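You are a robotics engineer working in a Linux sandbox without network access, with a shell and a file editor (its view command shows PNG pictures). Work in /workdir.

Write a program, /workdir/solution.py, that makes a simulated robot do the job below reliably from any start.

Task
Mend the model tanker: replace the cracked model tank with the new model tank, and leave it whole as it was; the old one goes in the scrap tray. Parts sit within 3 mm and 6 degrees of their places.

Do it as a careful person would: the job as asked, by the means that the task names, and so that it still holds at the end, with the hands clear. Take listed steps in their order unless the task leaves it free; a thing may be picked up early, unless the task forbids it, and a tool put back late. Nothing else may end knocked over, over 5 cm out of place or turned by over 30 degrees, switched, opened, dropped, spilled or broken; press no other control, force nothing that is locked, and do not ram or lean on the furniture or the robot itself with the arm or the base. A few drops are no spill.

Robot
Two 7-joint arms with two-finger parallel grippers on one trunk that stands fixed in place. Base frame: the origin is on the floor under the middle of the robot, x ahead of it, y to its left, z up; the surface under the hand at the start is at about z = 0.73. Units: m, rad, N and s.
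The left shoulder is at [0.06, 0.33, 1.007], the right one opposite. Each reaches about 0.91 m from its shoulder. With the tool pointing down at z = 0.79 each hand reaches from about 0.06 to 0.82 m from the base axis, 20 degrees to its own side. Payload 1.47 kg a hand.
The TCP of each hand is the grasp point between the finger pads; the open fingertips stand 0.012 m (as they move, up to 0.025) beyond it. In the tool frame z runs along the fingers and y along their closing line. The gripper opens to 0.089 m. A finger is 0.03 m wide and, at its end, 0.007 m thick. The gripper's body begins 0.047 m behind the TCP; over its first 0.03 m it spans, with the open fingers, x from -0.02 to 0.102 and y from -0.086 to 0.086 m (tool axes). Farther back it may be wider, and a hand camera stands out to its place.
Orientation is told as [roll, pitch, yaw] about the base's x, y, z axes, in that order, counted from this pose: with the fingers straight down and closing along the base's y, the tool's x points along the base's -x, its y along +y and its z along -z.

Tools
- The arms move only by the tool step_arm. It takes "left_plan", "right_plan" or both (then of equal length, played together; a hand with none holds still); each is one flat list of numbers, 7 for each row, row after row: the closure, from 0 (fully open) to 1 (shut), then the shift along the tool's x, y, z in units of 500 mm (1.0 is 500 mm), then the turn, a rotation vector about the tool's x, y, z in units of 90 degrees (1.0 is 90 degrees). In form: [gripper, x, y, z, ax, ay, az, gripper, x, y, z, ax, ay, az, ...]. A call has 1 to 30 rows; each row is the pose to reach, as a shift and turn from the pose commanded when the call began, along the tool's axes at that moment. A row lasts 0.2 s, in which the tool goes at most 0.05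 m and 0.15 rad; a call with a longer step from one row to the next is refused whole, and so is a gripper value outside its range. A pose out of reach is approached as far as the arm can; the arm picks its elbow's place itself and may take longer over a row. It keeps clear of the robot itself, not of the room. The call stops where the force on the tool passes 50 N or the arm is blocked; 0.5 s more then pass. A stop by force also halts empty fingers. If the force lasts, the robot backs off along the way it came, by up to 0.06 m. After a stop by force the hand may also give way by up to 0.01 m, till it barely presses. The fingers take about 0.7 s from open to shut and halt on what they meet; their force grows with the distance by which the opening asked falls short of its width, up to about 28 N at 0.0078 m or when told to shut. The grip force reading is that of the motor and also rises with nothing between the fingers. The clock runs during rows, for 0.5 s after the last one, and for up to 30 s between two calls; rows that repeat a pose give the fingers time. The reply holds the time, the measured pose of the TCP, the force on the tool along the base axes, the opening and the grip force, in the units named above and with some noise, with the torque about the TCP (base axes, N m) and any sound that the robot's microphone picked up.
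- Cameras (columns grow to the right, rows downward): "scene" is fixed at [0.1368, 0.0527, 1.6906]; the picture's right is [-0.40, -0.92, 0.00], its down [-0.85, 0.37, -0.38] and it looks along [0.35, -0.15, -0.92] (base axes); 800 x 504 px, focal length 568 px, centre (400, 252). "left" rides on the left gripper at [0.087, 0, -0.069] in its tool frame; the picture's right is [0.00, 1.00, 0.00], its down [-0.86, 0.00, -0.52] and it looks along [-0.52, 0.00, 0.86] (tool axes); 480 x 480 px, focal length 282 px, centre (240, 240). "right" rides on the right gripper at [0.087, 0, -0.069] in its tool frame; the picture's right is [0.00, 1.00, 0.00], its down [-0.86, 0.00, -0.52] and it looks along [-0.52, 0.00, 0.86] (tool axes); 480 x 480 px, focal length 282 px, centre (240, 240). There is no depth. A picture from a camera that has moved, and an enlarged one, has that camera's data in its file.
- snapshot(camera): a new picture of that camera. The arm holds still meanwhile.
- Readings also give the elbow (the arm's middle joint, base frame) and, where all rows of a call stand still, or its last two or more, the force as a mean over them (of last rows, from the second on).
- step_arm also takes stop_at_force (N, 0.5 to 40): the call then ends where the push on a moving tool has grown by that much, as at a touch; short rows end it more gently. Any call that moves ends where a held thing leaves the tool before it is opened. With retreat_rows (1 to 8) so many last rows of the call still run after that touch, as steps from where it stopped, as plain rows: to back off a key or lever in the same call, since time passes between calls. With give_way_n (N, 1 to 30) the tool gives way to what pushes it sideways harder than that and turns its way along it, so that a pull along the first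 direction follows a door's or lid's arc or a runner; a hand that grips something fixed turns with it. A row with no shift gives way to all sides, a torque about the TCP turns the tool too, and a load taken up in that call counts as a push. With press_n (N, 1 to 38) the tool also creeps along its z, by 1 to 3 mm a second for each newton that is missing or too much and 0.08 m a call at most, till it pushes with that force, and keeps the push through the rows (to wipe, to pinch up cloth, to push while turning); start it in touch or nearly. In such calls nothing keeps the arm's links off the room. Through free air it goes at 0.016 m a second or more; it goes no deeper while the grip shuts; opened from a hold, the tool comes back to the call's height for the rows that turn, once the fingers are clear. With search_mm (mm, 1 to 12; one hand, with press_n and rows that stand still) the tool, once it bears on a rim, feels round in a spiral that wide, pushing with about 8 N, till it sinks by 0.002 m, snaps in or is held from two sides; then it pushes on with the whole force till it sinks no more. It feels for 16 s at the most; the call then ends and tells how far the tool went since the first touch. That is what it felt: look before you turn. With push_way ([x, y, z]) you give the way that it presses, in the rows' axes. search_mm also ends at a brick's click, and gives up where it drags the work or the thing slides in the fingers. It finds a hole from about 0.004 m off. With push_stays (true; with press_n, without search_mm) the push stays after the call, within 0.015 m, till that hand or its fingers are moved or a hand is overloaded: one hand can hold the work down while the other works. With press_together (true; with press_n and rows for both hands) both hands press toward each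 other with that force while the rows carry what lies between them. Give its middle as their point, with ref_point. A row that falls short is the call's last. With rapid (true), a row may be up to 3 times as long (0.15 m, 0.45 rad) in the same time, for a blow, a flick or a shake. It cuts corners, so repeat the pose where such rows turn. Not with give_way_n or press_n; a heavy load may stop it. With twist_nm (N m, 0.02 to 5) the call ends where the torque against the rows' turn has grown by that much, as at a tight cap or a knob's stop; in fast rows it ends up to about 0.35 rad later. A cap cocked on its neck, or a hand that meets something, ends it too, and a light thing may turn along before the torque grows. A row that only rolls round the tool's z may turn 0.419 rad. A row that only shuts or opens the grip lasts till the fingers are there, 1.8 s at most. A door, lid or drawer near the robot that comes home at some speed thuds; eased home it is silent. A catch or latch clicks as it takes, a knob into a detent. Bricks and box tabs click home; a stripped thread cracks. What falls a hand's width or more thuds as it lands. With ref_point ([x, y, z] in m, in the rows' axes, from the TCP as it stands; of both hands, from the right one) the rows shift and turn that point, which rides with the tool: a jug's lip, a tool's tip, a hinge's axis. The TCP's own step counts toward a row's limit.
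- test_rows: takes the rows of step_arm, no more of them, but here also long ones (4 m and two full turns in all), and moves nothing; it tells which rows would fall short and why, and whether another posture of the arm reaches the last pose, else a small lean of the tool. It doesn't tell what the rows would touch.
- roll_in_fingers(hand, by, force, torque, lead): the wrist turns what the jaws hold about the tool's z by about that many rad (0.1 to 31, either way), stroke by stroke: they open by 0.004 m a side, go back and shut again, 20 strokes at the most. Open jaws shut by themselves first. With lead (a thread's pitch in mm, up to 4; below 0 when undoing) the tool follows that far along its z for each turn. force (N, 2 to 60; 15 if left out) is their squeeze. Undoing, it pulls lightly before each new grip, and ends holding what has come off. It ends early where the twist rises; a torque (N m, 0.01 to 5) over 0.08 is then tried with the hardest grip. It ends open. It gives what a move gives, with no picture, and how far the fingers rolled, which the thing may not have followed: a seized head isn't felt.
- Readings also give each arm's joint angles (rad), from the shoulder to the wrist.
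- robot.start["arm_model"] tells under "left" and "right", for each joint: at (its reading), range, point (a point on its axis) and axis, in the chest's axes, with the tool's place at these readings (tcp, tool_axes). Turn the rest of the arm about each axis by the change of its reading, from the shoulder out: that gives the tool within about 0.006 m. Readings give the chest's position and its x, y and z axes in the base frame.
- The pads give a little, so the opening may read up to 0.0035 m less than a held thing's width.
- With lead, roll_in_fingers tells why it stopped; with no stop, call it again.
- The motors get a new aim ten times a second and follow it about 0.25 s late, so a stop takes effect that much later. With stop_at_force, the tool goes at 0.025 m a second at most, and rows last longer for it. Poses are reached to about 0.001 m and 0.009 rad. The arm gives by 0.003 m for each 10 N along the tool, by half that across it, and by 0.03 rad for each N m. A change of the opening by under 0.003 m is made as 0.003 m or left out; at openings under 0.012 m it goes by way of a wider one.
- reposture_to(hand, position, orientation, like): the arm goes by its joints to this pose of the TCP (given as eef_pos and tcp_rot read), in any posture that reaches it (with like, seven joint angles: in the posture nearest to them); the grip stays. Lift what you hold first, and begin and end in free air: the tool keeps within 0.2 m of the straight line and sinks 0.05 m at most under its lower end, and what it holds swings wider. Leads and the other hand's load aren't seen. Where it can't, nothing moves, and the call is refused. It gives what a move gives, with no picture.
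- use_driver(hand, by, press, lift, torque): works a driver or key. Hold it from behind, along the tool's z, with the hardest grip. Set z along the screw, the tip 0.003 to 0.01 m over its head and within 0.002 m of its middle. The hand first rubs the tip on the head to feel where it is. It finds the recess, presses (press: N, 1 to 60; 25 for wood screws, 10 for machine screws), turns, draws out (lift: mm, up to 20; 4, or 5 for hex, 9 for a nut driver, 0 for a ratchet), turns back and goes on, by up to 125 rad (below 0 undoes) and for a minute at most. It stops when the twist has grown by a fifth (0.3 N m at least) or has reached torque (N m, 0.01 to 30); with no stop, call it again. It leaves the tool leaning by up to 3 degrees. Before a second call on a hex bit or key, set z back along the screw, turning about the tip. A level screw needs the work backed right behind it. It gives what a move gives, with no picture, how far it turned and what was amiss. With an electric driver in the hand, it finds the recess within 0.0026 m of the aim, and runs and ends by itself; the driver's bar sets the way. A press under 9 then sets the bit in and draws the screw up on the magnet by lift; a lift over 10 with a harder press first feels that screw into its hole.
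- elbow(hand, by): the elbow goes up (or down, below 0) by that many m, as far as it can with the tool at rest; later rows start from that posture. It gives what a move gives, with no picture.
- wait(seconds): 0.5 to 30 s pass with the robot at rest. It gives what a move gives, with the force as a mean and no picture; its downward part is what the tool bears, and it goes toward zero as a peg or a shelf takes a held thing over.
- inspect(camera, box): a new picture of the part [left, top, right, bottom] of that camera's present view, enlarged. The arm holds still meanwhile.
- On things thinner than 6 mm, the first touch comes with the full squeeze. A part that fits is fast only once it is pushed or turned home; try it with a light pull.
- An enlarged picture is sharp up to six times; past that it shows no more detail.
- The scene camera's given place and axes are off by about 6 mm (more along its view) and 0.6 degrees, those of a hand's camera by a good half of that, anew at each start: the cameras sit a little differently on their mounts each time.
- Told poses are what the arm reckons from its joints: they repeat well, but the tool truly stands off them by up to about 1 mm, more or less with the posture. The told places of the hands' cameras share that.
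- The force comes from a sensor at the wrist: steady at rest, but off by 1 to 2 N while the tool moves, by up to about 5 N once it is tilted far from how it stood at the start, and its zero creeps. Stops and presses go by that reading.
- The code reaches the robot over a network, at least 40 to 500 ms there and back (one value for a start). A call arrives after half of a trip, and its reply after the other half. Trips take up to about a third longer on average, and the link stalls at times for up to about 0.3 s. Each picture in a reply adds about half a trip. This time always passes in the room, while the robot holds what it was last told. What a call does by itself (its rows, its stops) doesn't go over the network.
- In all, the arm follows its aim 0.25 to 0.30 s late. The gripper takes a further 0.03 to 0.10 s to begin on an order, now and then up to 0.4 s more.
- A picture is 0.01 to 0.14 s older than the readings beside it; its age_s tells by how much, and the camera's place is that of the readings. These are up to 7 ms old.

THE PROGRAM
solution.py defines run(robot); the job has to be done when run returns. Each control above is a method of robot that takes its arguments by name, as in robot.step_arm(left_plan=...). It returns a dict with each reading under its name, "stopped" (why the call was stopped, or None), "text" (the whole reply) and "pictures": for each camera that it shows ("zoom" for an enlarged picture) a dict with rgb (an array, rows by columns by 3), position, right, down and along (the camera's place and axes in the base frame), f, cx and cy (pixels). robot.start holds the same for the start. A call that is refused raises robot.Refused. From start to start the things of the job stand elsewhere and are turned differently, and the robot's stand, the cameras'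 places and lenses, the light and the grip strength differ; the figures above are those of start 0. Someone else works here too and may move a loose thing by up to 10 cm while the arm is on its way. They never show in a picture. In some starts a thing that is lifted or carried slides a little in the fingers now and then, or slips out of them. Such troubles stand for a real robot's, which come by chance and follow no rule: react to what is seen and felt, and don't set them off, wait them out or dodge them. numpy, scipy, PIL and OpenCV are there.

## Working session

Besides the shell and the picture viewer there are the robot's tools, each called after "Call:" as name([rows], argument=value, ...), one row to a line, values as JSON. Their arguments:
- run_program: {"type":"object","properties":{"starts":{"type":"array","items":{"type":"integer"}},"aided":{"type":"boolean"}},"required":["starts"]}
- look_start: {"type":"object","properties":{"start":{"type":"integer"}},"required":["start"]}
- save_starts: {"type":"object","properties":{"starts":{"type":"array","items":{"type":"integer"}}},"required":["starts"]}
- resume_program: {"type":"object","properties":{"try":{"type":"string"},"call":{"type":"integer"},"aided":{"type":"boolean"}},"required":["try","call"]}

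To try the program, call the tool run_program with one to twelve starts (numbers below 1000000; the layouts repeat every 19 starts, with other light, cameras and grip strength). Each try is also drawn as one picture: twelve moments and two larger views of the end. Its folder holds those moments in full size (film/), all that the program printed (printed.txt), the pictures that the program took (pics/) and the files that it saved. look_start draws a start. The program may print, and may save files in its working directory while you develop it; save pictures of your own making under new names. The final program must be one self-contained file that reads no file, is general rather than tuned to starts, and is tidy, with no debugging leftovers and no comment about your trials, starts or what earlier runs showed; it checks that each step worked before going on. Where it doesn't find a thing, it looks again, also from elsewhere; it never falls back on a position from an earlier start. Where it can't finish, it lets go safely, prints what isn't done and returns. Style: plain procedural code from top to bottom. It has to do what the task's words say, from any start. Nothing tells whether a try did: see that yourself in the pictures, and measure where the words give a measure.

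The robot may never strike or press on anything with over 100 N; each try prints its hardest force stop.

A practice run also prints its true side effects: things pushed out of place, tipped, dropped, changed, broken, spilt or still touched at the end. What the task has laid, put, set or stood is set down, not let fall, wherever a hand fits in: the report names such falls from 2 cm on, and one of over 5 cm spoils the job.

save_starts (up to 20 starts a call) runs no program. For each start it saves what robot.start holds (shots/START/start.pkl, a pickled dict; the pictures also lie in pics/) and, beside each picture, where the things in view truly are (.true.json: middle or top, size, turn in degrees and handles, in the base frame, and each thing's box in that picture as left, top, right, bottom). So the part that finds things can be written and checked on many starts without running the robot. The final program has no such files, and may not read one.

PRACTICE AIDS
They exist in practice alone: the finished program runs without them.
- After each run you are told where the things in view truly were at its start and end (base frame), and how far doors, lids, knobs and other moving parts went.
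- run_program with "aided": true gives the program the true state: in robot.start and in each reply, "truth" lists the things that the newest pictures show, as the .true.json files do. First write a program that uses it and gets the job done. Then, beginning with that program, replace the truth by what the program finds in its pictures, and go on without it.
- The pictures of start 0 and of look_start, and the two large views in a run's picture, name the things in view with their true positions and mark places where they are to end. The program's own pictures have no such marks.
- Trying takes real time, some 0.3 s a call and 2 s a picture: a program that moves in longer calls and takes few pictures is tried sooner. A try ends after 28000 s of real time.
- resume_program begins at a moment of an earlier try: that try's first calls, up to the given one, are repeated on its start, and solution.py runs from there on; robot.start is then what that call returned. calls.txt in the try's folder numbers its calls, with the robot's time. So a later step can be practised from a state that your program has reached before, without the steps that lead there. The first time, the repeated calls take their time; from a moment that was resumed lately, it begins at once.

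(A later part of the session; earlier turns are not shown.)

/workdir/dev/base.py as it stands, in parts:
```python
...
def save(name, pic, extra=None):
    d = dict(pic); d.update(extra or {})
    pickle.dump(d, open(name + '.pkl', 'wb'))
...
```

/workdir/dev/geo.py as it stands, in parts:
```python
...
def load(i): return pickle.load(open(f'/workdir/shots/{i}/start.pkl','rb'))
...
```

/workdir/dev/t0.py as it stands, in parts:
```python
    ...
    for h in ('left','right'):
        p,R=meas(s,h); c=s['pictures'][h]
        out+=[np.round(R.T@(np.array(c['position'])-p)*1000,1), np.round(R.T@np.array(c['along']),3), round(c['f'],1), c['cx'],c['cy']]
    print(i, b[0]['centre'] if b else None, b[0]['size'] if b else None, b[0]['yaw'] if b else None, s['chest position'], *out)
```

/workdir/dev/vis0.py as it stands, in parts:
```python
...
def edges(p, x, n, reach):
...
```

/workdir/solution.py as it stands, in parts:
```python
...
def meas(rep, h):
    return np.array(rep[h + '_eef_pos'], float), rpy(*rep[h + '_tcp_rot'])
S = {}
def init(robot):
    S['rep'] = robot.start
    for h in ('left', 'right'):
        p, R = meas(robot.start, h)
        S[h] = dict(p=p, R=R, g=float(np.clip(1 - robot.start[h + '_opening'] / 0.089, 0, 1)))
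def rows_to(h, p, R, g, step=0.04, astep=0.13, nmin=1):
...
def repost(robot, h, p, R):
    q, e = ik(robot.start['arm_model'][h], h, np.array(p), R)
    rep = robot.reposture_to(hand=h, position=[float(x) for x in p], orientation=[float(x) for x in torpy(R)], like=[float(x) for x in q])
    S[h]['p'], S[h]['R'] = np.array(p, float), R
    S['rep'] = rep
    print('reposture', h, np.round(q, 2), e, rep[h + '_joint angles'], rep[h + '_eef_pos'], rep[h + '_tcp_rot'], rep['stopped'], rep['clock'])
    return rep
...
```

```bash
mkdir -p /workdir/src; cd /workdir; cat > src/a_shapes.py <<'E'
"""Mend the model tanker: swap its cracked tank for the new one.

The ladder and the two straps are taken off and stood on the board, the cracked
tank goes into the scrap tray, the new tank into the pocket of the deck, and the
straps and the ladder go back. Things are found by their colours in the pictures
of the hand cameras and measured by fitting their outlines to the edges there.

Lengths are in mm, angles in rad, and poses are 4 x 4 matrices.
"""
import itertools
from types import SimpleNamespace as Record

import cv2
import numpy as np
from numpy.linalg import inv, norm
from scipy.ndimage import gaussian_filter1d
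from scipy.spatial import cKDTree
from scipy.spatial.transform import Rotation


# ---------------------------------------------------------------------------
# Poses
# ---------------------------------------------------------------------------

def frame(shift=(0, 0, 0), turn=(0, 0, 0)):
    """The pose with this position and rotation vector."""
    pose = np.eye(4)
    pose[:3, :3] = Rotation.from_rotvec(turn).as_matrix()
    pose[:3, 3] = shift
    return pose


def change(start, end):
    """Shift and rotation vector (six numbers) from one pose to another, in the first one's axes."""
    step = inv(start) @ end
    return np.r_[step[:3, 3], Rotation.from_matrix(step[:3, :3]).as_rotvec()]


def moved(pose, step):
    """The pose after a step of six numbers in its own axes."""
    return pose @ frame(step[:3], step[3:])


def raised(pose, by):
    return frame((0, 0, by)) @ pose


def apply(pose, points):
    return points @ pose[:3, :3].T + pose[:3, 3]


def wrap(angle):
    return (angle + np.pi) % (2 * np.pi) - np.pi


HALF_TURN = frame(turn=(0, 0, np.pi))
POINT_DOWN = np.diag([-1.0, 1.0, -1.0, 1.0])


# ---------------------------------------------------------------------------
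# Shapes: each is a list of convex solids, with z up from its foot and x along the tanker
# ---------------------------------------------------------------------------

DIRECTIONS = np.array([d for d in itertools.product(range(-2, 3), repeat=3) if max(map(abs, d)) == 2], float)
DIRECTIONS /= norm(DIRECTIONS, axis=1, keepdims=True)


def solid(points, colour, traced=True):
    """The hull of some points. One that isn't traced only hides what lies behind it."""
    return Record(points=points, colour=colour, traced=traced, extent=(points @ DIRECTIONS.T).max(0))


def pair(points, colour, traced=True):
    """A solid and its mirror image on the other side."""
    return [solid(points * [1, side, 1], colour, traced) for side in (1, -1)]


def rounded(points, radius):
    return (np.array(points, float)[:, None] + DIRECTIONS * radius).reshape(-1, 3)


def box(xs, ys, zs, radius=0):
    corners = np.array(list(itertools.product(*[(low + radius, high - radius) for low, high in (xs, ys, zs)])), float)
    return rounded(corners, radius) if radius else corners


def disc(radius, z, count=24):
    around = np.arange(count) * 2 * np.pi / count
    return np.c_[radius * np.cos(around), radius * np.sin(around), np.full(count, z)]


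def plate(half_x, half_y, radius, zs):
    """A flat box with rounded corners."""
    return (box((radius - half_x, half_x - radius), (radius - half_y, half_y - radius), zs)[:, None]
            + disc(radius, 0, 16)).reshape(-1, 3)


def chassis_shape():
    cab_side = [(-124.9, 47), (-124.9, 70.7), (-116.7, 94.2), (-73.2, 94.2), (-73.2, 47)]
    shape = [solid(box((-147.6, 111.6), (-50, 50), (0, 13), 1.2), 'wood'),
             solid(box((-131, 74), (-36.5, 36.5), (14, 40)), 'black', traced=False),
             solid(box((-66, 90), (-36, 36), (41, 51)), 'silver'),
             solid(box((-50.5, 50.5), (-15.6, 15.6), (51.02, 51.03)), 'shade'),
             solid(rounded([(x, y, z) for x, z in cab_side for y in (-31.7, 31.7)], 3), 'red'),
             solid(box((-109.7, -101.1), (-21.9, 21.9), (95.8, 102.8), 2.1), 'blue'),
             solid(box((66.2, 90.1), (-34.9, 34.9), (50.9, 85.4), 2.6), 'red')]
    for x in (-36, 36):
        shape += pair(box((x - 7.4, x + 7.4), (27.2, 31.6), (51.02, 51.03)), 'black')
    shape += pair(box((-125.1, -72.9), (34.8, 34.9), (60.8, 66.4)), 'white')
    return shape + pair(box((70.2, 86.4), (35, 35.1), (54, 81.3)), 'white')


def tank_shape(colour):
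    circle = disc(1, 0, 48)[:, :2]
    section = np.sign(circle) * abs(circle) ** 0.55
    body = [np.c_[np.full(48, end * x), section * (27 - inset, 21.1 - inset) + (0, 27.8)]
            for end in (-1, 1) for x, inset in ((57.4, 0), (59.2, 0.75), (59.9, 2.5))]
    cap = [disc(8, 48.6), disc(8, 51.2), disc(4.8, 52.6), disc(0.5, 53.4)]
    return [solid(np.vstack(body), colour), solid(np.vstack(cap), 'white'),
            solid(box((-50.1, 50.1), (-15, 15), (0, 7)), 'black')]


def strap_shape():
    return ([solid(box((-6.9, 6.9), (-31.15, 31.15), (49.4, 52.9), 0.8), 'silver')]
            + pair(box((-6.9, 6.9), (27.5, 31.15), (0, 49.4)), 'silver')
            + pair(box((-6.8, 6.8), (14.8, 17.4), (51.9, 59.4), 0.7), 'silver'))


def ladder_shape():
    rung = np.vstack([disc(1.2, y, 12) for y in (-12, 12)])[:, [0, 2, 1]]
    return (pair(box((-65.8, 65.8), (11.1, 14), (0, 9.8), 0.45), 'yellow')
            + [solid(rung + (x, 0, 5.1), 'yellow') for x in range(-60, 61, 10)])


def tray_shape():
    return [solid(plate(84.8, 49.6, 8, (22.4, 22.5)), 'tin')]


def tip_depth(opening):
    """How far the fingertips stand beyond the TCP; they swing on links."""
    return np.sqrt(55 ** 2 - (opening / 2 - 9) ** 2) - 30


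def gripper_shape(opening):
    """Fingers, their links and the gripper's body, in the tool frame."""
    tip = np.array([0, opening / 2, tip_depth(opening)])
    pad = plate(14.3, 18.5, 1.7, (0.17, 1.88))[:, [0, 2, 1]] + tip - (0, 0, 18.5)
    back = plate(16.55, 18, 2.6, (1.88, 6.93))[:, [0, 2, 1]] + tip - (0, 0, 18)
    rib = box((-10.05, 10.05), (6.93, 12.8), (-45, -12.6)) + tip
    inner = np.vstack([box((-19, 19), (2, 19), (-60, -42)) + tip, box((-19, 19), (10, 70), (-80, -70))])
    outer = np.vstack([box((-10, 10), (8, 19), (-60, -42)), box((-10, 10), (35, 55), (-75, -57))]) + tip
    return (pair(pad, 'black') + pair(back, 'black') + pair(rib, 'black')
            + pair(inner, 'black', traced=False) + pair(outer, 'black', traced=False)
            + [solid(box((-20, 20), (-60, 60), (-80, -46)), 'white', traced=False)])


def ray_lengths(part, origins, rays):
    """How many times its own length each ray goes before it enters a solid; inf where it misses."""
    slope = rays @ DIRECTIONS.T
    length = (part.extent - origins @ DIRECTIONS.T) / np.where(abs(slope) < 1e-12, 1e-12, slope)
    enter = np.where(slope < -1e-12, length, -np.inf).max(1)
    leave = np.where(slope >= -1e-12, length, np.inf).min(1)
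    return np.where((enter <= leave) & (leave > 0), enter, np.inf)
E
cat > src/b_vision.py <<'E'


# ---------------------------------------------------------------------------
# Measuring a pose from the edges in a picture
# ---------------------------------------------------------------------------

def project(view, points):
    """Pixels of points that are given in the camera's axes."""
    return points[..., :2] / np.maximum(points[..., 2:], 1) * view.f + view.centre


def sample(image, pixels):
    pixels = pixels.astype(np.float32)
    return cv2.remap(image, pixels[..., 0], pixels[..., 1], cv2.INTER_LINEAR)


def outline(view, shape, pose, others, spacing=6):
    """Points on the visible outlines of a shape (camera axes), and the outward normals in the picture.

    The pose and those of the others, pairs of shape and pose, are in the camera's axes.
    """
    points, normals, owners = [], [], []
    for index, part in enumerate(shape):
        corners = apply(pose, part.points)
        if not part.traced or corners[:, 2].min() < 10:
            continue
        hull = cv2.convexHull(project(view, corners).astype(np.float32), returnPoints=False)[:, 0]
        corners = corners[np.r_[hull, hull[0]]]
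        pixels = project(view, corners)
        sides = np.diff(pixels, axis=0)
        run = np.r_[0, np.cumsum(norm(sides, axis=1))]
        at = np.arange(spacing / 2, run[-1], spacing)
        rays = np.c_[corners[:, :2], np.ones(len(corners))] / corners[:, 2:]
        x, y, nearness = (np.interp(at, run, column) for column in rays.T)
        along = sides[np.searchsorted(run, at) - 1]
        points += list(np.c_[x, y, np.ones(len(at))] / nearness[:, None])
        normals += list(along[:, ::-1] * (1, -1) / norm(along, axis=1, keepdims=True))
        owners += [index] * len(at)
    points, normals, owners = np.reshape(points, (-1, 3)), np.reshape(normals, (-1, 2)), np.array(owners, int)
    pixels = project(view, points)
    keep = ((pixels > 6) & (pixels < np.array(view.rgb.shape[1::-1]) - 7)).all(1)
    colours = np.array([part.colour for part in shape])[owners]
    aside = np.c_[normals, np.zeros(len(points))] * points[:, 2:] * 2 / view.f
    for other_shape, other_pose in [(shape, pose)] + others:
        back = inv(other_pose)
        for index, part in enumerate(other_shape):
            test = np.flatnonzero(keep & ((owners != index) | (other_shape is not shape)))
            outer, inner = ((ray_lengths(part, back[:3, 3], (points[test] + side * aside[test]) @ back[:3, :3].T) - 1)
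                            * points[test, 2] for side in (1, -1))
            blends_in = (colours[test] == part.colour) & (outer < 12)
            keep[test] = (np.minimum(outer, inner) > -2) & ~blends_in
    return points[keep], normals[keep], colours[keep]


def edge_evidence(view, shape, pose, others, reach=26):
    """For each outline point: how a step of the pose moves it along its normal, and the
    offsets (mm) and strengths of the picture's edges there, and the size of a pixel."""
    points, normals, colours = outline(view, shape, pose, others)
    if len(points) == 0:
        return np.zeros((0, 6)), np.zeros((0, 2 * reach + 1)), np.zeros((0, 2 * reach + 1)), np.zeros(0)
    steps = np.arange(-reach - 4, reach + 5.0)
    lines = project(view, points)[:, None] + normals[:, None] * steps[:, None]
    along = normals[:, None, ::-1] * (1, -1)
    profiles = np.mean([sample(view.rgb, lines + along * k) for k in range(-2, 3)], axis=0)
    slope = norm(gaussian_filter1d(profiles, 1.0, axis=1, order=1), axis=2)
    before, here, after = slope[:, 3:-5], slope[:, 4:-4], slope[:, 5:-3]
    peak = (here > before) & (here >= after) & (here > 2.5)
    offsets = steps[4:-4] + np.clip(0.5 * (before - after) / (before - 2 * here + after - 1e-9), -0.5, 0.5)
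    pixel = points[:, 2] / view.f
    push = np.c_[normals, -(normals * points[:, :2]).sum(1) / points[:, 2]] @ pose[:3, :3]
    levers = np.c_[push, np.cross(apply(inv(pose), points), push)]
    return levers, offsets * pixel[:, None], np.where(peak, here / (here + 12), 0), pixel


def best_grid_step(levers, strengths, pixel, spread):
    """The step in the three freest directions that brings most of the outline onto edges."""
    sway = spread * np.sqrt((levers ** 2).mean(0))
    freest = np.argsort(-sway)[:3]
    steps = np.zeros((15 ** 3, 6))
    steps[:, freest] = np.array(list(itertools.product(np.linspace(-2, 2, 15), repeat=3))) * spread[freest]
    cell = max(1.0, 0.17 * sway.max() / np.median(pixel))
    strengths = np.pad(np.minimum(gaussian_filter1d(strengths, cell, axis=1) * cell * 2.5, 0.7), ((0, 0), (1, 1)))
    width = strengths.shape[1]
    columns = np.clip(np.rint(steps @ levers.T / pixel).astype(int) + width // 2, 0, width - 1)
    score = strengths[np.arange(len(pixel)), columns].mean(1)
    return steps[np.argmax(score * (1 - 0.01 * ((steps / spread) ** 2).sum(1)))]


def fit(shape, guess, spread, cameras):
    """The pose near the guess that suits the edges best, and the share of the outline found on edges.

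    spread: how far the guess may be off, as six numbers in its own axes.
    cameras: for each picture its view, its pose and what else stands there (shapes and poses).
    """
    pose, spread = guess, np.array(spread, float)
    for stage, slack in enumerate((1.2, 0.8, 0.4, 0.25)):
        evidence = [edge_evidence(view, shape, inv(eye) @ pose, [(s, inv(eye) @ p) for s, p in others])
                    for view, eye, others in cameras]
        levers, offsets, strengths, pixel = (np.concatenate(column) for column in zip(*evidence))
        if len(pixel) < 15:
            return guess, 0.0
        step = best_grid_step(levers, strengths, pixel, spread) if stage == 0 else np.zeros(6)
        rows = np.arange(len(pixel))
        for width in np.geomspace(slack, slack / 2, 4):
            width = np.maximum(width, 0.7 * pixel)
            weights = strengths * np.exp(-0.5 * ((offsets - (levers @ step)[:, None]) / width[:, None]) ** 2)
            chosen = weights.argmax(1)
            weighted = levers.T * weights[rows, chosen] / (2 * width) ** 2
            step = np.linalg.solve(weighted @ levers + np.diag(spread ** -2),
                                   weighted @ offsets[rows, chosen] - change(guess, pose) / spread ** 2)
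        pose = moved(pose, step)
    on_edge = (strengths > 0) & (abs(offsets - (levers @ step)[:, None]) < np.maximum(0.8 * pixel, 0.3)[:, None])
    return pose, on_edge.any(1).mean()
E
cat > dev/lib.py <<'E'
import glob, pickle, sys, json, time
import numpy as np
from PIL import Image
np.set_printoptions(precision=2, suppress=True, linewidth=220)
src = ''.join(open(f).read() for f in sorted(glob.glob('/workdir/src/[a-z]_*.py')))
exec(compile(src, 'src', 'exec'))
def LD(f): return pickle.load(open('/workdir/runs/' + f + '.pkl', 'rb'))
NOM = np.eye(4); NOM[:3, :3] = Rotation.from_matrix(np.c_[[0, 1, 0], [-0.856, 0, -0.517], [-0.517, 0, 0.856]]).as_matrix(); NOM[:3, 3] = [87, 0, -69.5]
def oldview(p):
    T = np.eye(4); T[:3, :3] = Rotation.from_matrix(np.c_[p['right'], p['down'], p['along']]).as_matrix(); T[:3, 3] = np.array(p['position']) * 1000
    return Record(rgb=p['rgb'].astype('f4'), f=p['f'], centre=np.array([p['cx'], p['cy']]) - .5, tool=T @ inv(NOM), opening=p.get('opening', .0888) * 1000)
def deg(v): return np.r_[v[:3], np.degrees(v[3:])]
def overlay(view, items, others=(), z=1):
    im = np.clip(view.rgb, 0, 255).astype('u1')
    if z > 1: im = cv2.resize(im, None, fx=z, fy=z, interpolation=cv2.INTER_CUBIC)
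    for k, (s, p) in enumerate(items):
        pts, n, c = outline(view, s, p, [o for j, o in enumerate(items) if j != k] + list(others), 4)
        for q, m in zip((project(view, pts) + .5) * z - .5, n):
            im[int(round(q[1])), int(round(q[0]))] = (0, 255, 255)
    return im
def sheet(ims, cols=3, out='/workdir/v/a.png'):
    h = max(i.shape[0] for i in ims); w = max(i.shape[1] for i in ims); rows = -(-len(ims) // cols)
    M = np.zeros((rows * h, cols * w, 3), 'u1')
    for k, i in enumerate(ims): M[k // cols * h:k // cols * h + i.shape[0], k % cols * w:k % cols * w + i.shape[1]] = i if i.ndim == 3 else i[..., None]
    Image.fromarray(M).save(out)
E
cat > dev/t1.py <<'E'
exec(open('/workdir/dev/lib.py').read())
tr = {'right': [3.47, 1.59, -3.23, .36, -.35, -.32], 'left': [-1.74, 1.85, 8.71, -.43, -.05, .26]}
TM = {h: moved(NOM, np.r_[v[:3], np.radians(v[3:])]) for h, v in tr.items()}
def cal(vs):
    g = gripper_shape(vs[0].opening); c = frame((0, 0, 0))
    pose = np.eye(4); t0 = time.time()
    for sp in ([4, 3, 5, .008, .008, .008],):
        pose, sup = fit(g, pose, sp, [(v, NOM, []) for v in vs])
    return inv(pose) @ NOM, sup, time.time() - t0
s = pickle.load(open('/workdir/shots/13/start.pkl', 'rb'))
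ims = []
for h in ('left', 'right'):
    v = oldview(s['pictures'][h]); m, sup, t = cal([v]); print(h, deg(change(np.eye(4), m @ inv(TM[h]))), round(sup, 2), t)
    ims.append(overlay(v, [(gripper_shape(v.opening), inv(m))]))
for f in ['004_start13/fing0_0', '004_start13/fing30_0', '004_start13/fing68_0', '004_start13/above_0', '004_start13/empty_0', '004_start13/s0above_0']:
    v = oldview(LD(f)); m, sup, t = cal([v]); print(f, deg(change(np.eye(4), m @ inv(TM['right']))), round(sup, 2))
for f in ['fing0', 'fing30', 'fing68']:
    vs = [oldview(LD(f'004_start13/{f}_{k}')) for k in range(1, 4)]; m, sup, t = cal(vs); print(f, deg(change(np.eye(4), m @ inv(TM['right']))), round(sup, 2), [v.f for v in vs])
for k in range(19, 38):
    s = pickle.load(open(f'/workdir/shots/{k}/start.pkl', 'rb'))
    for h in ('left', 'right'):
        v = oldview(s['pictures'][h]); m, sup, t = cal([v]); print(k, h, deg(change(NOM, m)), round(sup, 2))
        if sup < .75 and len(ims) < 8: ims.append(overlay(v, [(gripper_shape(v.opening), inv(m))]))
sheet(ims, 4)
E
python dev/t1.py
```

```text
left [ 0.05 -0.13  0.59 -0.2   0.38 -0.16] 0.89 0.03718757629394531
right [ 0.07 -0.05  0.98 -0.16 -0.25 -0.07] 0.93 0.023168325424194336
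004_start13/fing0_0 [ 0.13 -0.03  0.88 -0.19 -0.28 -0.07] 0.93
004_start13/fing30_0 [-0.04 -0.05  0.89 -0.21 -0.23 -0.05] 0.94
004_start13/fing68_0 [-0.42 -0.1   1.38 -0.28 -0.25 -0.1 ] 0.89
004_start13/above_0 [-0.28 -0.07  1.2  -0.24 -0.22 -0.05] 0.95
004_start13/empty_0 [ 0.04 -0.06  1.04 -0.19 -0.29 -0.09] 0.9
004_start13/s0above_0 [ 0.14 -0.05  0.85 -0.16 -0.26 -0.07] 0.9
fing0 [ 0.11 -0.01  0.79 -0.07 -0.12 -0.01] 0.94 [564.1, 564.1, 564.1]
fing30 [ 0.01  0.01  0.77 -0.03  0.1   0.03] 0.97 [564.1, 564.1, 564.1]
fing68 [ 0.6   0.    0.13 -0.09 -0.45 -0.06] 0.78 [564.1, 564.1, 564.1]
19 left [-0.72 -2.15  3.6   0.01  0.03  0.24] 0.9
19 right [-0.24 -4.9   4.85  0.14 -0.16 -0.01] 0.9
20 left [-1.6   0.73  0.15  0.01  0.   -0.12] 0.93
20 right [-0.63 -0.33 -5.15  0.11 -0.02  0.34] 0.91
21 left [ 3.3  -0.05  2.63  0.06 -0.14 -0.06] 0.91
21 right [-1.6  -2.35  1.82 -0.06 -0.17 -0.03] 0.89
22 left [ 4.11  0.88 -5.19 -0.05 -0.03 -0.09] 0.9
22 right [ 4.6  -0.92  3.98  0.08 -0.2  -0.31] 0.8
23 left [-1.87  1.08 10.31  0.07  0.19 -0.13] 0.94
23 right [-0.79  2.49 -1.51 -0.12 -0.07  0.01] 0.84
24 left [-2.73  1.1   2.61  0.07  0.11  0.47] 0.86
24 right [ 0.29 -3.38  0.92  0.   -0.08 -0.2 ] 0.88
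25 left [ 0.03 -1.5   2.16 -0.    0.02  0.03] 0.89
25 right [-2.71  1.94  8.82 -0.02 -0.09 -0.08] 0.92
26 left [-0.47 -0.8  -3.32 -0.13 -0.16 -0.12] 0.85
26 right [ 3.15  0.74  0.54  0.06  0.08 -0.1 ] 0.87
27 left [-0.6   0.18 -2.09  0.05 -0.04 -0.15] 0.91
27 right [-1.51 -1.46 -4.76  0.11 -0.1  -0.12] 0.92
28 left [-1.   -1.61  3.22  0.13  0.03  0.03] 0.92
28 right [-1.13 -1.44 -1.13 -0.11 -0.06  0.24] 0.91
29 left [ 4.43 -4.62  1.41  0.02  0.08  0.1 ] 0.89
29 right [-2.48  2.68 -0.06  0.05 -0.01 -0.21] 0.83
30 left [ 1.13 -0.17  2.19  0.04  0.05  0.03] 0.87
30 right [ 1.57 -0.78 -4.4  -0.01 -0.02 -0.04] 0.91
31 left [-1.43  2.67 -2.68 -0.05 -0.07 -0.05] 0.95
31 right [-0.76 -1.6   6.09 -0.1  -0.17 -0.32] 0.92
32 left [-3.05 -1.63  6.16  0.01  0.04 -0.05] 0.68
32 right [ 3.08 -2.35  2.88 -0.02 -0.14 -0.14] 0.89
33 left [-0.47 -4.45  3.46  0.08  0.05  0.17] 0.9
33 right [ 3.04  1.22 -7.14  0.03 -0.05 -0.3 ] 0.93
34 left [-1.5   0.99  2.89  0.03 -0.19 -0.38] 0.9
34 right [-4.16 -2.2   7.92  0.12 -0.04 -0.11] 0.85
35 left [ 1.47 -4.9  -7.22  0.02  0.14 -0.01] 0.94
35 right [ 1.04  0.74 -1.64  0.1  -0.08  0.05] 0.86
36 left [-2.07  2.4   2.43 -0.06  0.11  0.05] 0.82
36 right [ 1.46 -2.97 -4.95 -0.02 -0.16 -0.22] 0.92
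37 left [-1.49 -0.4   6.44 -0.02  0.14  0.3 ] 0.89
37 right [ 1.32 -2.4   2.7   0.17 -0.12 -0.1 ] 0.87
```

```bash
cd /workdir; cat > src/d_arms.py <<'E'


# ---------------------------------------------------------------------------
# Arms and cameras. A step that fails raises RuntimeError.
# ---------------------------------------------------------------------------

FULLY_OPEN = 89.0
ROW_UNITS = np.array([500, 500, 500, np.pi / 2, np.pi / 2, np.pi / 2])


def tool_pose(reply, name):
    turn = Rotation.from_euler('xyz', reply[name + '_tcp_rot']).as_rotvec()
    return frame(np.multiply(reply[name + '_eef_pos'], 1000), turn) @ POINT_DOWN


def camera_pose(picture):
    axes = np.c_[picture['right'], picture['down'], picture['along']]
    return frame(np.multiply(picture['position'], 1000), Rotation.from_matrix(axes).as_rotvec())


def new_arm(start, name):
    """pose is the commanded one. The camera is told to sit at told_mount and truly sits at mount."""
    measured = tool_pose(start, name)
    mount = inv(measured) @ camera_pose(start['pictures'][name])
    shoulder = np.add(start['chest position'], start['arm_model'][name]['point'][0]) * 1000
    return Record(name=name, side=np.sign(shoulder[1]), shoulder=shoulder, pose=measured, measured=measured,
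                  opening=start[name + '_opening'] * 1000, asked=FULLY_OPEN, holds=None, heard='',
                  told_mount=mount, mount=mount, looks=1, tint=None, resting=False)


def stretch(arm, pose):
    """The distance from shoulder to wrist with the tool at this pose; the arm is straight at 649."""
    way = pose[:3, 3] - 247 * pose[:3, 2] - arm.shoulder
    along = way @ pose[:3, 2]
    return np.hypot(norm(way - along * pose[:3, 2]) - 76, along)


def bearing(arm, pose):
    """The direction of the wrist from the shoulder."""
    way = pose[:3, 3] - 247 * pose[:3, 2] - arm.shoulder
    return np.arctan2(way[1], way[0])


def wrist_turn(arm, pose):
    """The angle of the last joint: 0 with the camera on the far side, and never to pass through pi."""
    return wrap(np.arctan2(-pose[0, 1], pose[1, 1]) + np.pi - bearing(arm, pose))


def poses_between(arm, start, end, pace):
    """The rows of a straight way, turning the way round that the wrist allows."""
    swing = wrist_turn(arm, end) + bearing(arm, end) - wrist_turn(arm, start) - bearing(arm, start)
    lean = change(frame(turn=(0, 0, swing)) @ start, end)[3:]
    shift = end[:3, 3] - start[:3, 3]
    count = int(max(norm(shift) / pace, (abs(swing) + norm(lean)) / 0.13)) + 1
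    poses = []
    for share in np.arange(1, count + 1) / count:
        poses.append(frame(turn=(0, 0, swing * share)) @ start @ frame(turn=lean * share))
        poses[-1][:3, 3] = start[:3, 3] + shift * share
    return poses


def take_readings(arm, reply):
    arm.measured = tool_pose(reply, arm.name)
    arm.opening = reply[arm.name + '_opening'] * 1000
    arm.heard += ' '.join(line for line in reply['text'].splitlines() if line.startswith('heard'))
    off = change(arm.pose, arm.measured)
    if reply['stopped'] or norm(off[:3]) > 4 or norm(off[3:]) > 0.04:
        arm.pose = arm.measured
    trace(arm, reply, off)  #DEV


def play(robot, arm, poses, **options):
    """Runs the rows. Tells whether they ended at a touch that was asked for."""
    for first in range(0, len(poses), 22):
        batch = poses[first:first + 22]
        closure = np.clip(1 - arm.asked / FULLY_OPEN, 0, 1)
        rows = [np.r_[closure, change(arm.pose, pose) / ROW_UNITS] for pose in batch]
        reply = robot.step_arm(**{arm.name + '_plan': np.concatenate(rows).tolist()}, **options)
        arm.pose = batch[-1]
        take_readings(arm, reply)
        if arm.holds and arm.opening < arm.holds.width - 5:
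            lost, arm.holds = arm.holds, None
            lost.pose = lost.on = None
            raise RuntimeError(f'the {lost.name} slipped out of the fingers')
        if reply['stopped']:
            if options and 'as was asked' in reply['stopped']:
                return True
            raise RuntimeError(reply['stopped'])
    if not options and norm(arm.measured[:3, 3] - poses[-1][:3, 3]) > 8:
        raise RuntimeError(f'the {arm.name} hand fell short of its aim')
    return False


def move(robot, arm, *targets, pace=40, **options):
    """Goes in straight lines through the targets, by at most pace in a row."""
    poses = []
    for start, end in zip((arm.pose,) + targets, targets):
        poses += poses_between(arm, start, end, pace)
    return play(robot, arm, poses, **options)


def set_opening(robot, arm, opening):
    arm.asked = min(opening, FULLY_OPEN)
    play(robot, arm, [arm.pose])


def hand_pose(position, camera_side, lean=0.0):
    """Fingers down, the camera toward the bearing camera_side, and leaning so that it looks more steeply."""
    return frame(position, (0, 0, camera_side + np.pi)) @ frame(turn=(0, lean, 0)) @ POINT_DOWN


def rest_pose(arm):
    return hand_pose(arm.shoulder + (270, 30 * arm.side, 50), -0.8 * arm.side)


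def take_rest_posture(robot, arm):
    """Goes by the joints to the rest pose, with the elbow straight above the arm and so clear of the walls."""
    pose = rest_pose(arm)
    like = [-arm.side * bearing(arm, pose), -0.7, 0, 2.4, 0, 1.45, arm.side * wrist_turn(arm, pose)]
    reply = robot.reposture_to(hand=arm.name, position=(pose[:3, 3] / 1000).tolist(), like=np.array(like).tolist(),
                               orientation=Rotation.from_matrix((pose @ POINT_DOWN)[:3, :3]).as_euler('xyz').tolist())
    arm.pose, arm.resting = pose, True
    take_readings(arm, reply)


def picture_view(arm, picture):
    return Record(rgb=picture['rgb'].astype(np.float32), f=picture['f'], arm=arm, opening=arm.opening,
                  centre=np.array([picture['cx'], picture['cy']]) - 0.5, colours=None,
                  tool=camera_pose(picture) @ inv(arm.told_mount))


def look(robot, arm):
    """A picture of the hand's camera. The place told with it is finer than the tool's own reading."""
    picture = robot.snapshot(camera=arm.name)['pictures'][arm.name]
    arm.looks += 1
    told = inv(arm.measured) @ camera_pose(picture)
    arm.told_mount = moved(arm.told_mount, change(arm.told_mount, told) / arm.looks)
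    view = picture_view(arm, picture)
    arm.pose = moved(arm.pose, change(arm.pose, view.tool) / 2)
    keep(view)  #DEV
    return view


def calibrate(robot, arm):
    """Finds how the camera truly sits on the gripper, from the outlines of the open fingers."""
    views = [look(robot, arm)]
    for part in ([0, 245, 200, 445], [280, 245, 480, 445]):
        views.append(picture_view(arm, robot.inspect(camera=arm.name, box=part)['pictures']['zoom']))
        keep(views[-1])  #DEV
    fingers = [solid(apply(inv(arm.told_mount), part.points), part.colour, part.traced)
               for part in gripper_shape(arm.opening)]
    offset, support = np.eye(4), 0
    for spread, chosen in (((4, 4, 7), views[:1]), ((2, 2, 3), views[:1]), ((2, 2, 2), views[1:])):
        offset, support = fit(fingers, offset, spread + (0.006,) * 3, [(view, np.eye(4), []) for view in chosen])
    log('calibrate', arm.name, deg(change(np.eye(4), inv(offset))), round(support, 2))  #DEV
    if support < 0.5:
        raise RuntimeError(f'the {arm.name} camera does not show the fingers clearly')
    arm.mount = arm.told_mount @ inv(offset)
E
cat > src/z_dev.py <<'E'


import pickle, copy  #DEV
np.set_printoptions(precision=2, suppress=True, linewidth=220)  #DEV
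DEV = Record(n=0, clock=0, verbose=False, state=None)  #DEV
def deg(v): return np.r_[v[:3], np.degrees(v[3:])]  #DEV
def log(*a): print('%6.1f' % DEV.clock, *a)  #DEV
def trace(arm, reply, off):  #DEV
    DEV.clock = reply['clock']; DEV.reply = reply  #DEV
    snd = [l for l in reply['text'].splitlines() if l.startswith('heard')]  #DEV
    if DEV.verbose or reply['stopped'] or snd: log('   ', arm.name, arm.measured[:3, 3], 'off', deg(off)[:3], 'F', reply[arm.name + '_wrist_force'], 'open', round(arm.opening, 1), snd or '', (reply['stopped'] or '').replace('the force on the tool changed by as much as was asked', 'touch').split('; the commanded')[0][:200])  #DEV
def keep(view):  #DEV
    v = copy.copy(view); v.rgb = view.rgb.astype('u1')  #DEV
    pickle.dump((v, globals().get('WORLD')), open('view%03d.pkl' % DEV.n, 'wb')); view.n = DEV.n; DEV.n += 1  #DEV
E
cat > dev/build.py <<'E'
import glob, sys
src = ''.join(open(f).read() for f in sorted(glob.glob('/workdir/src/[a-z]_*.py')))
if 'final' in sys.argv:
    src = '\n'.join(l for l in src.split('\n') if not l.endswith('#DEV')).rstrip() + '\n'
for f in sys.argv[1:]:
    if f.endswith('.py'): src += '\n' + open(f).read()
open('/workdir/solution.py', 'w').write(src); compile(src, 's', 'exec'); print(src.count('\n'), 'lines')
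E
cat > dev/x1.py <<'E'
def run(robot):
    arms = [new_arm(robot.start, n) for n in ('left', 'right')]
    DEV.verbose = True
    for a in arms:
        print(a.pose[:3, 3], robot.start[a.name + '_joint angles'])
        take_rest_posture(robot, a); print(DEV.reply[a.name + '_joint angles'])
    for a in arms:
        move(robot, a, hand_pose((560, 240 * a.side, 1080), -a.side * np.pi / 2, 0.54)); print(DEV.reply[a.name + '_joint angles'])
    for a in arms: calibrate(robot, a)
    pickle.dump([a.mount for a in arms], open('mounts.pkl', 'wb'))
E
python dev/build.py dev/x1.py
```

```text
459 lines
```

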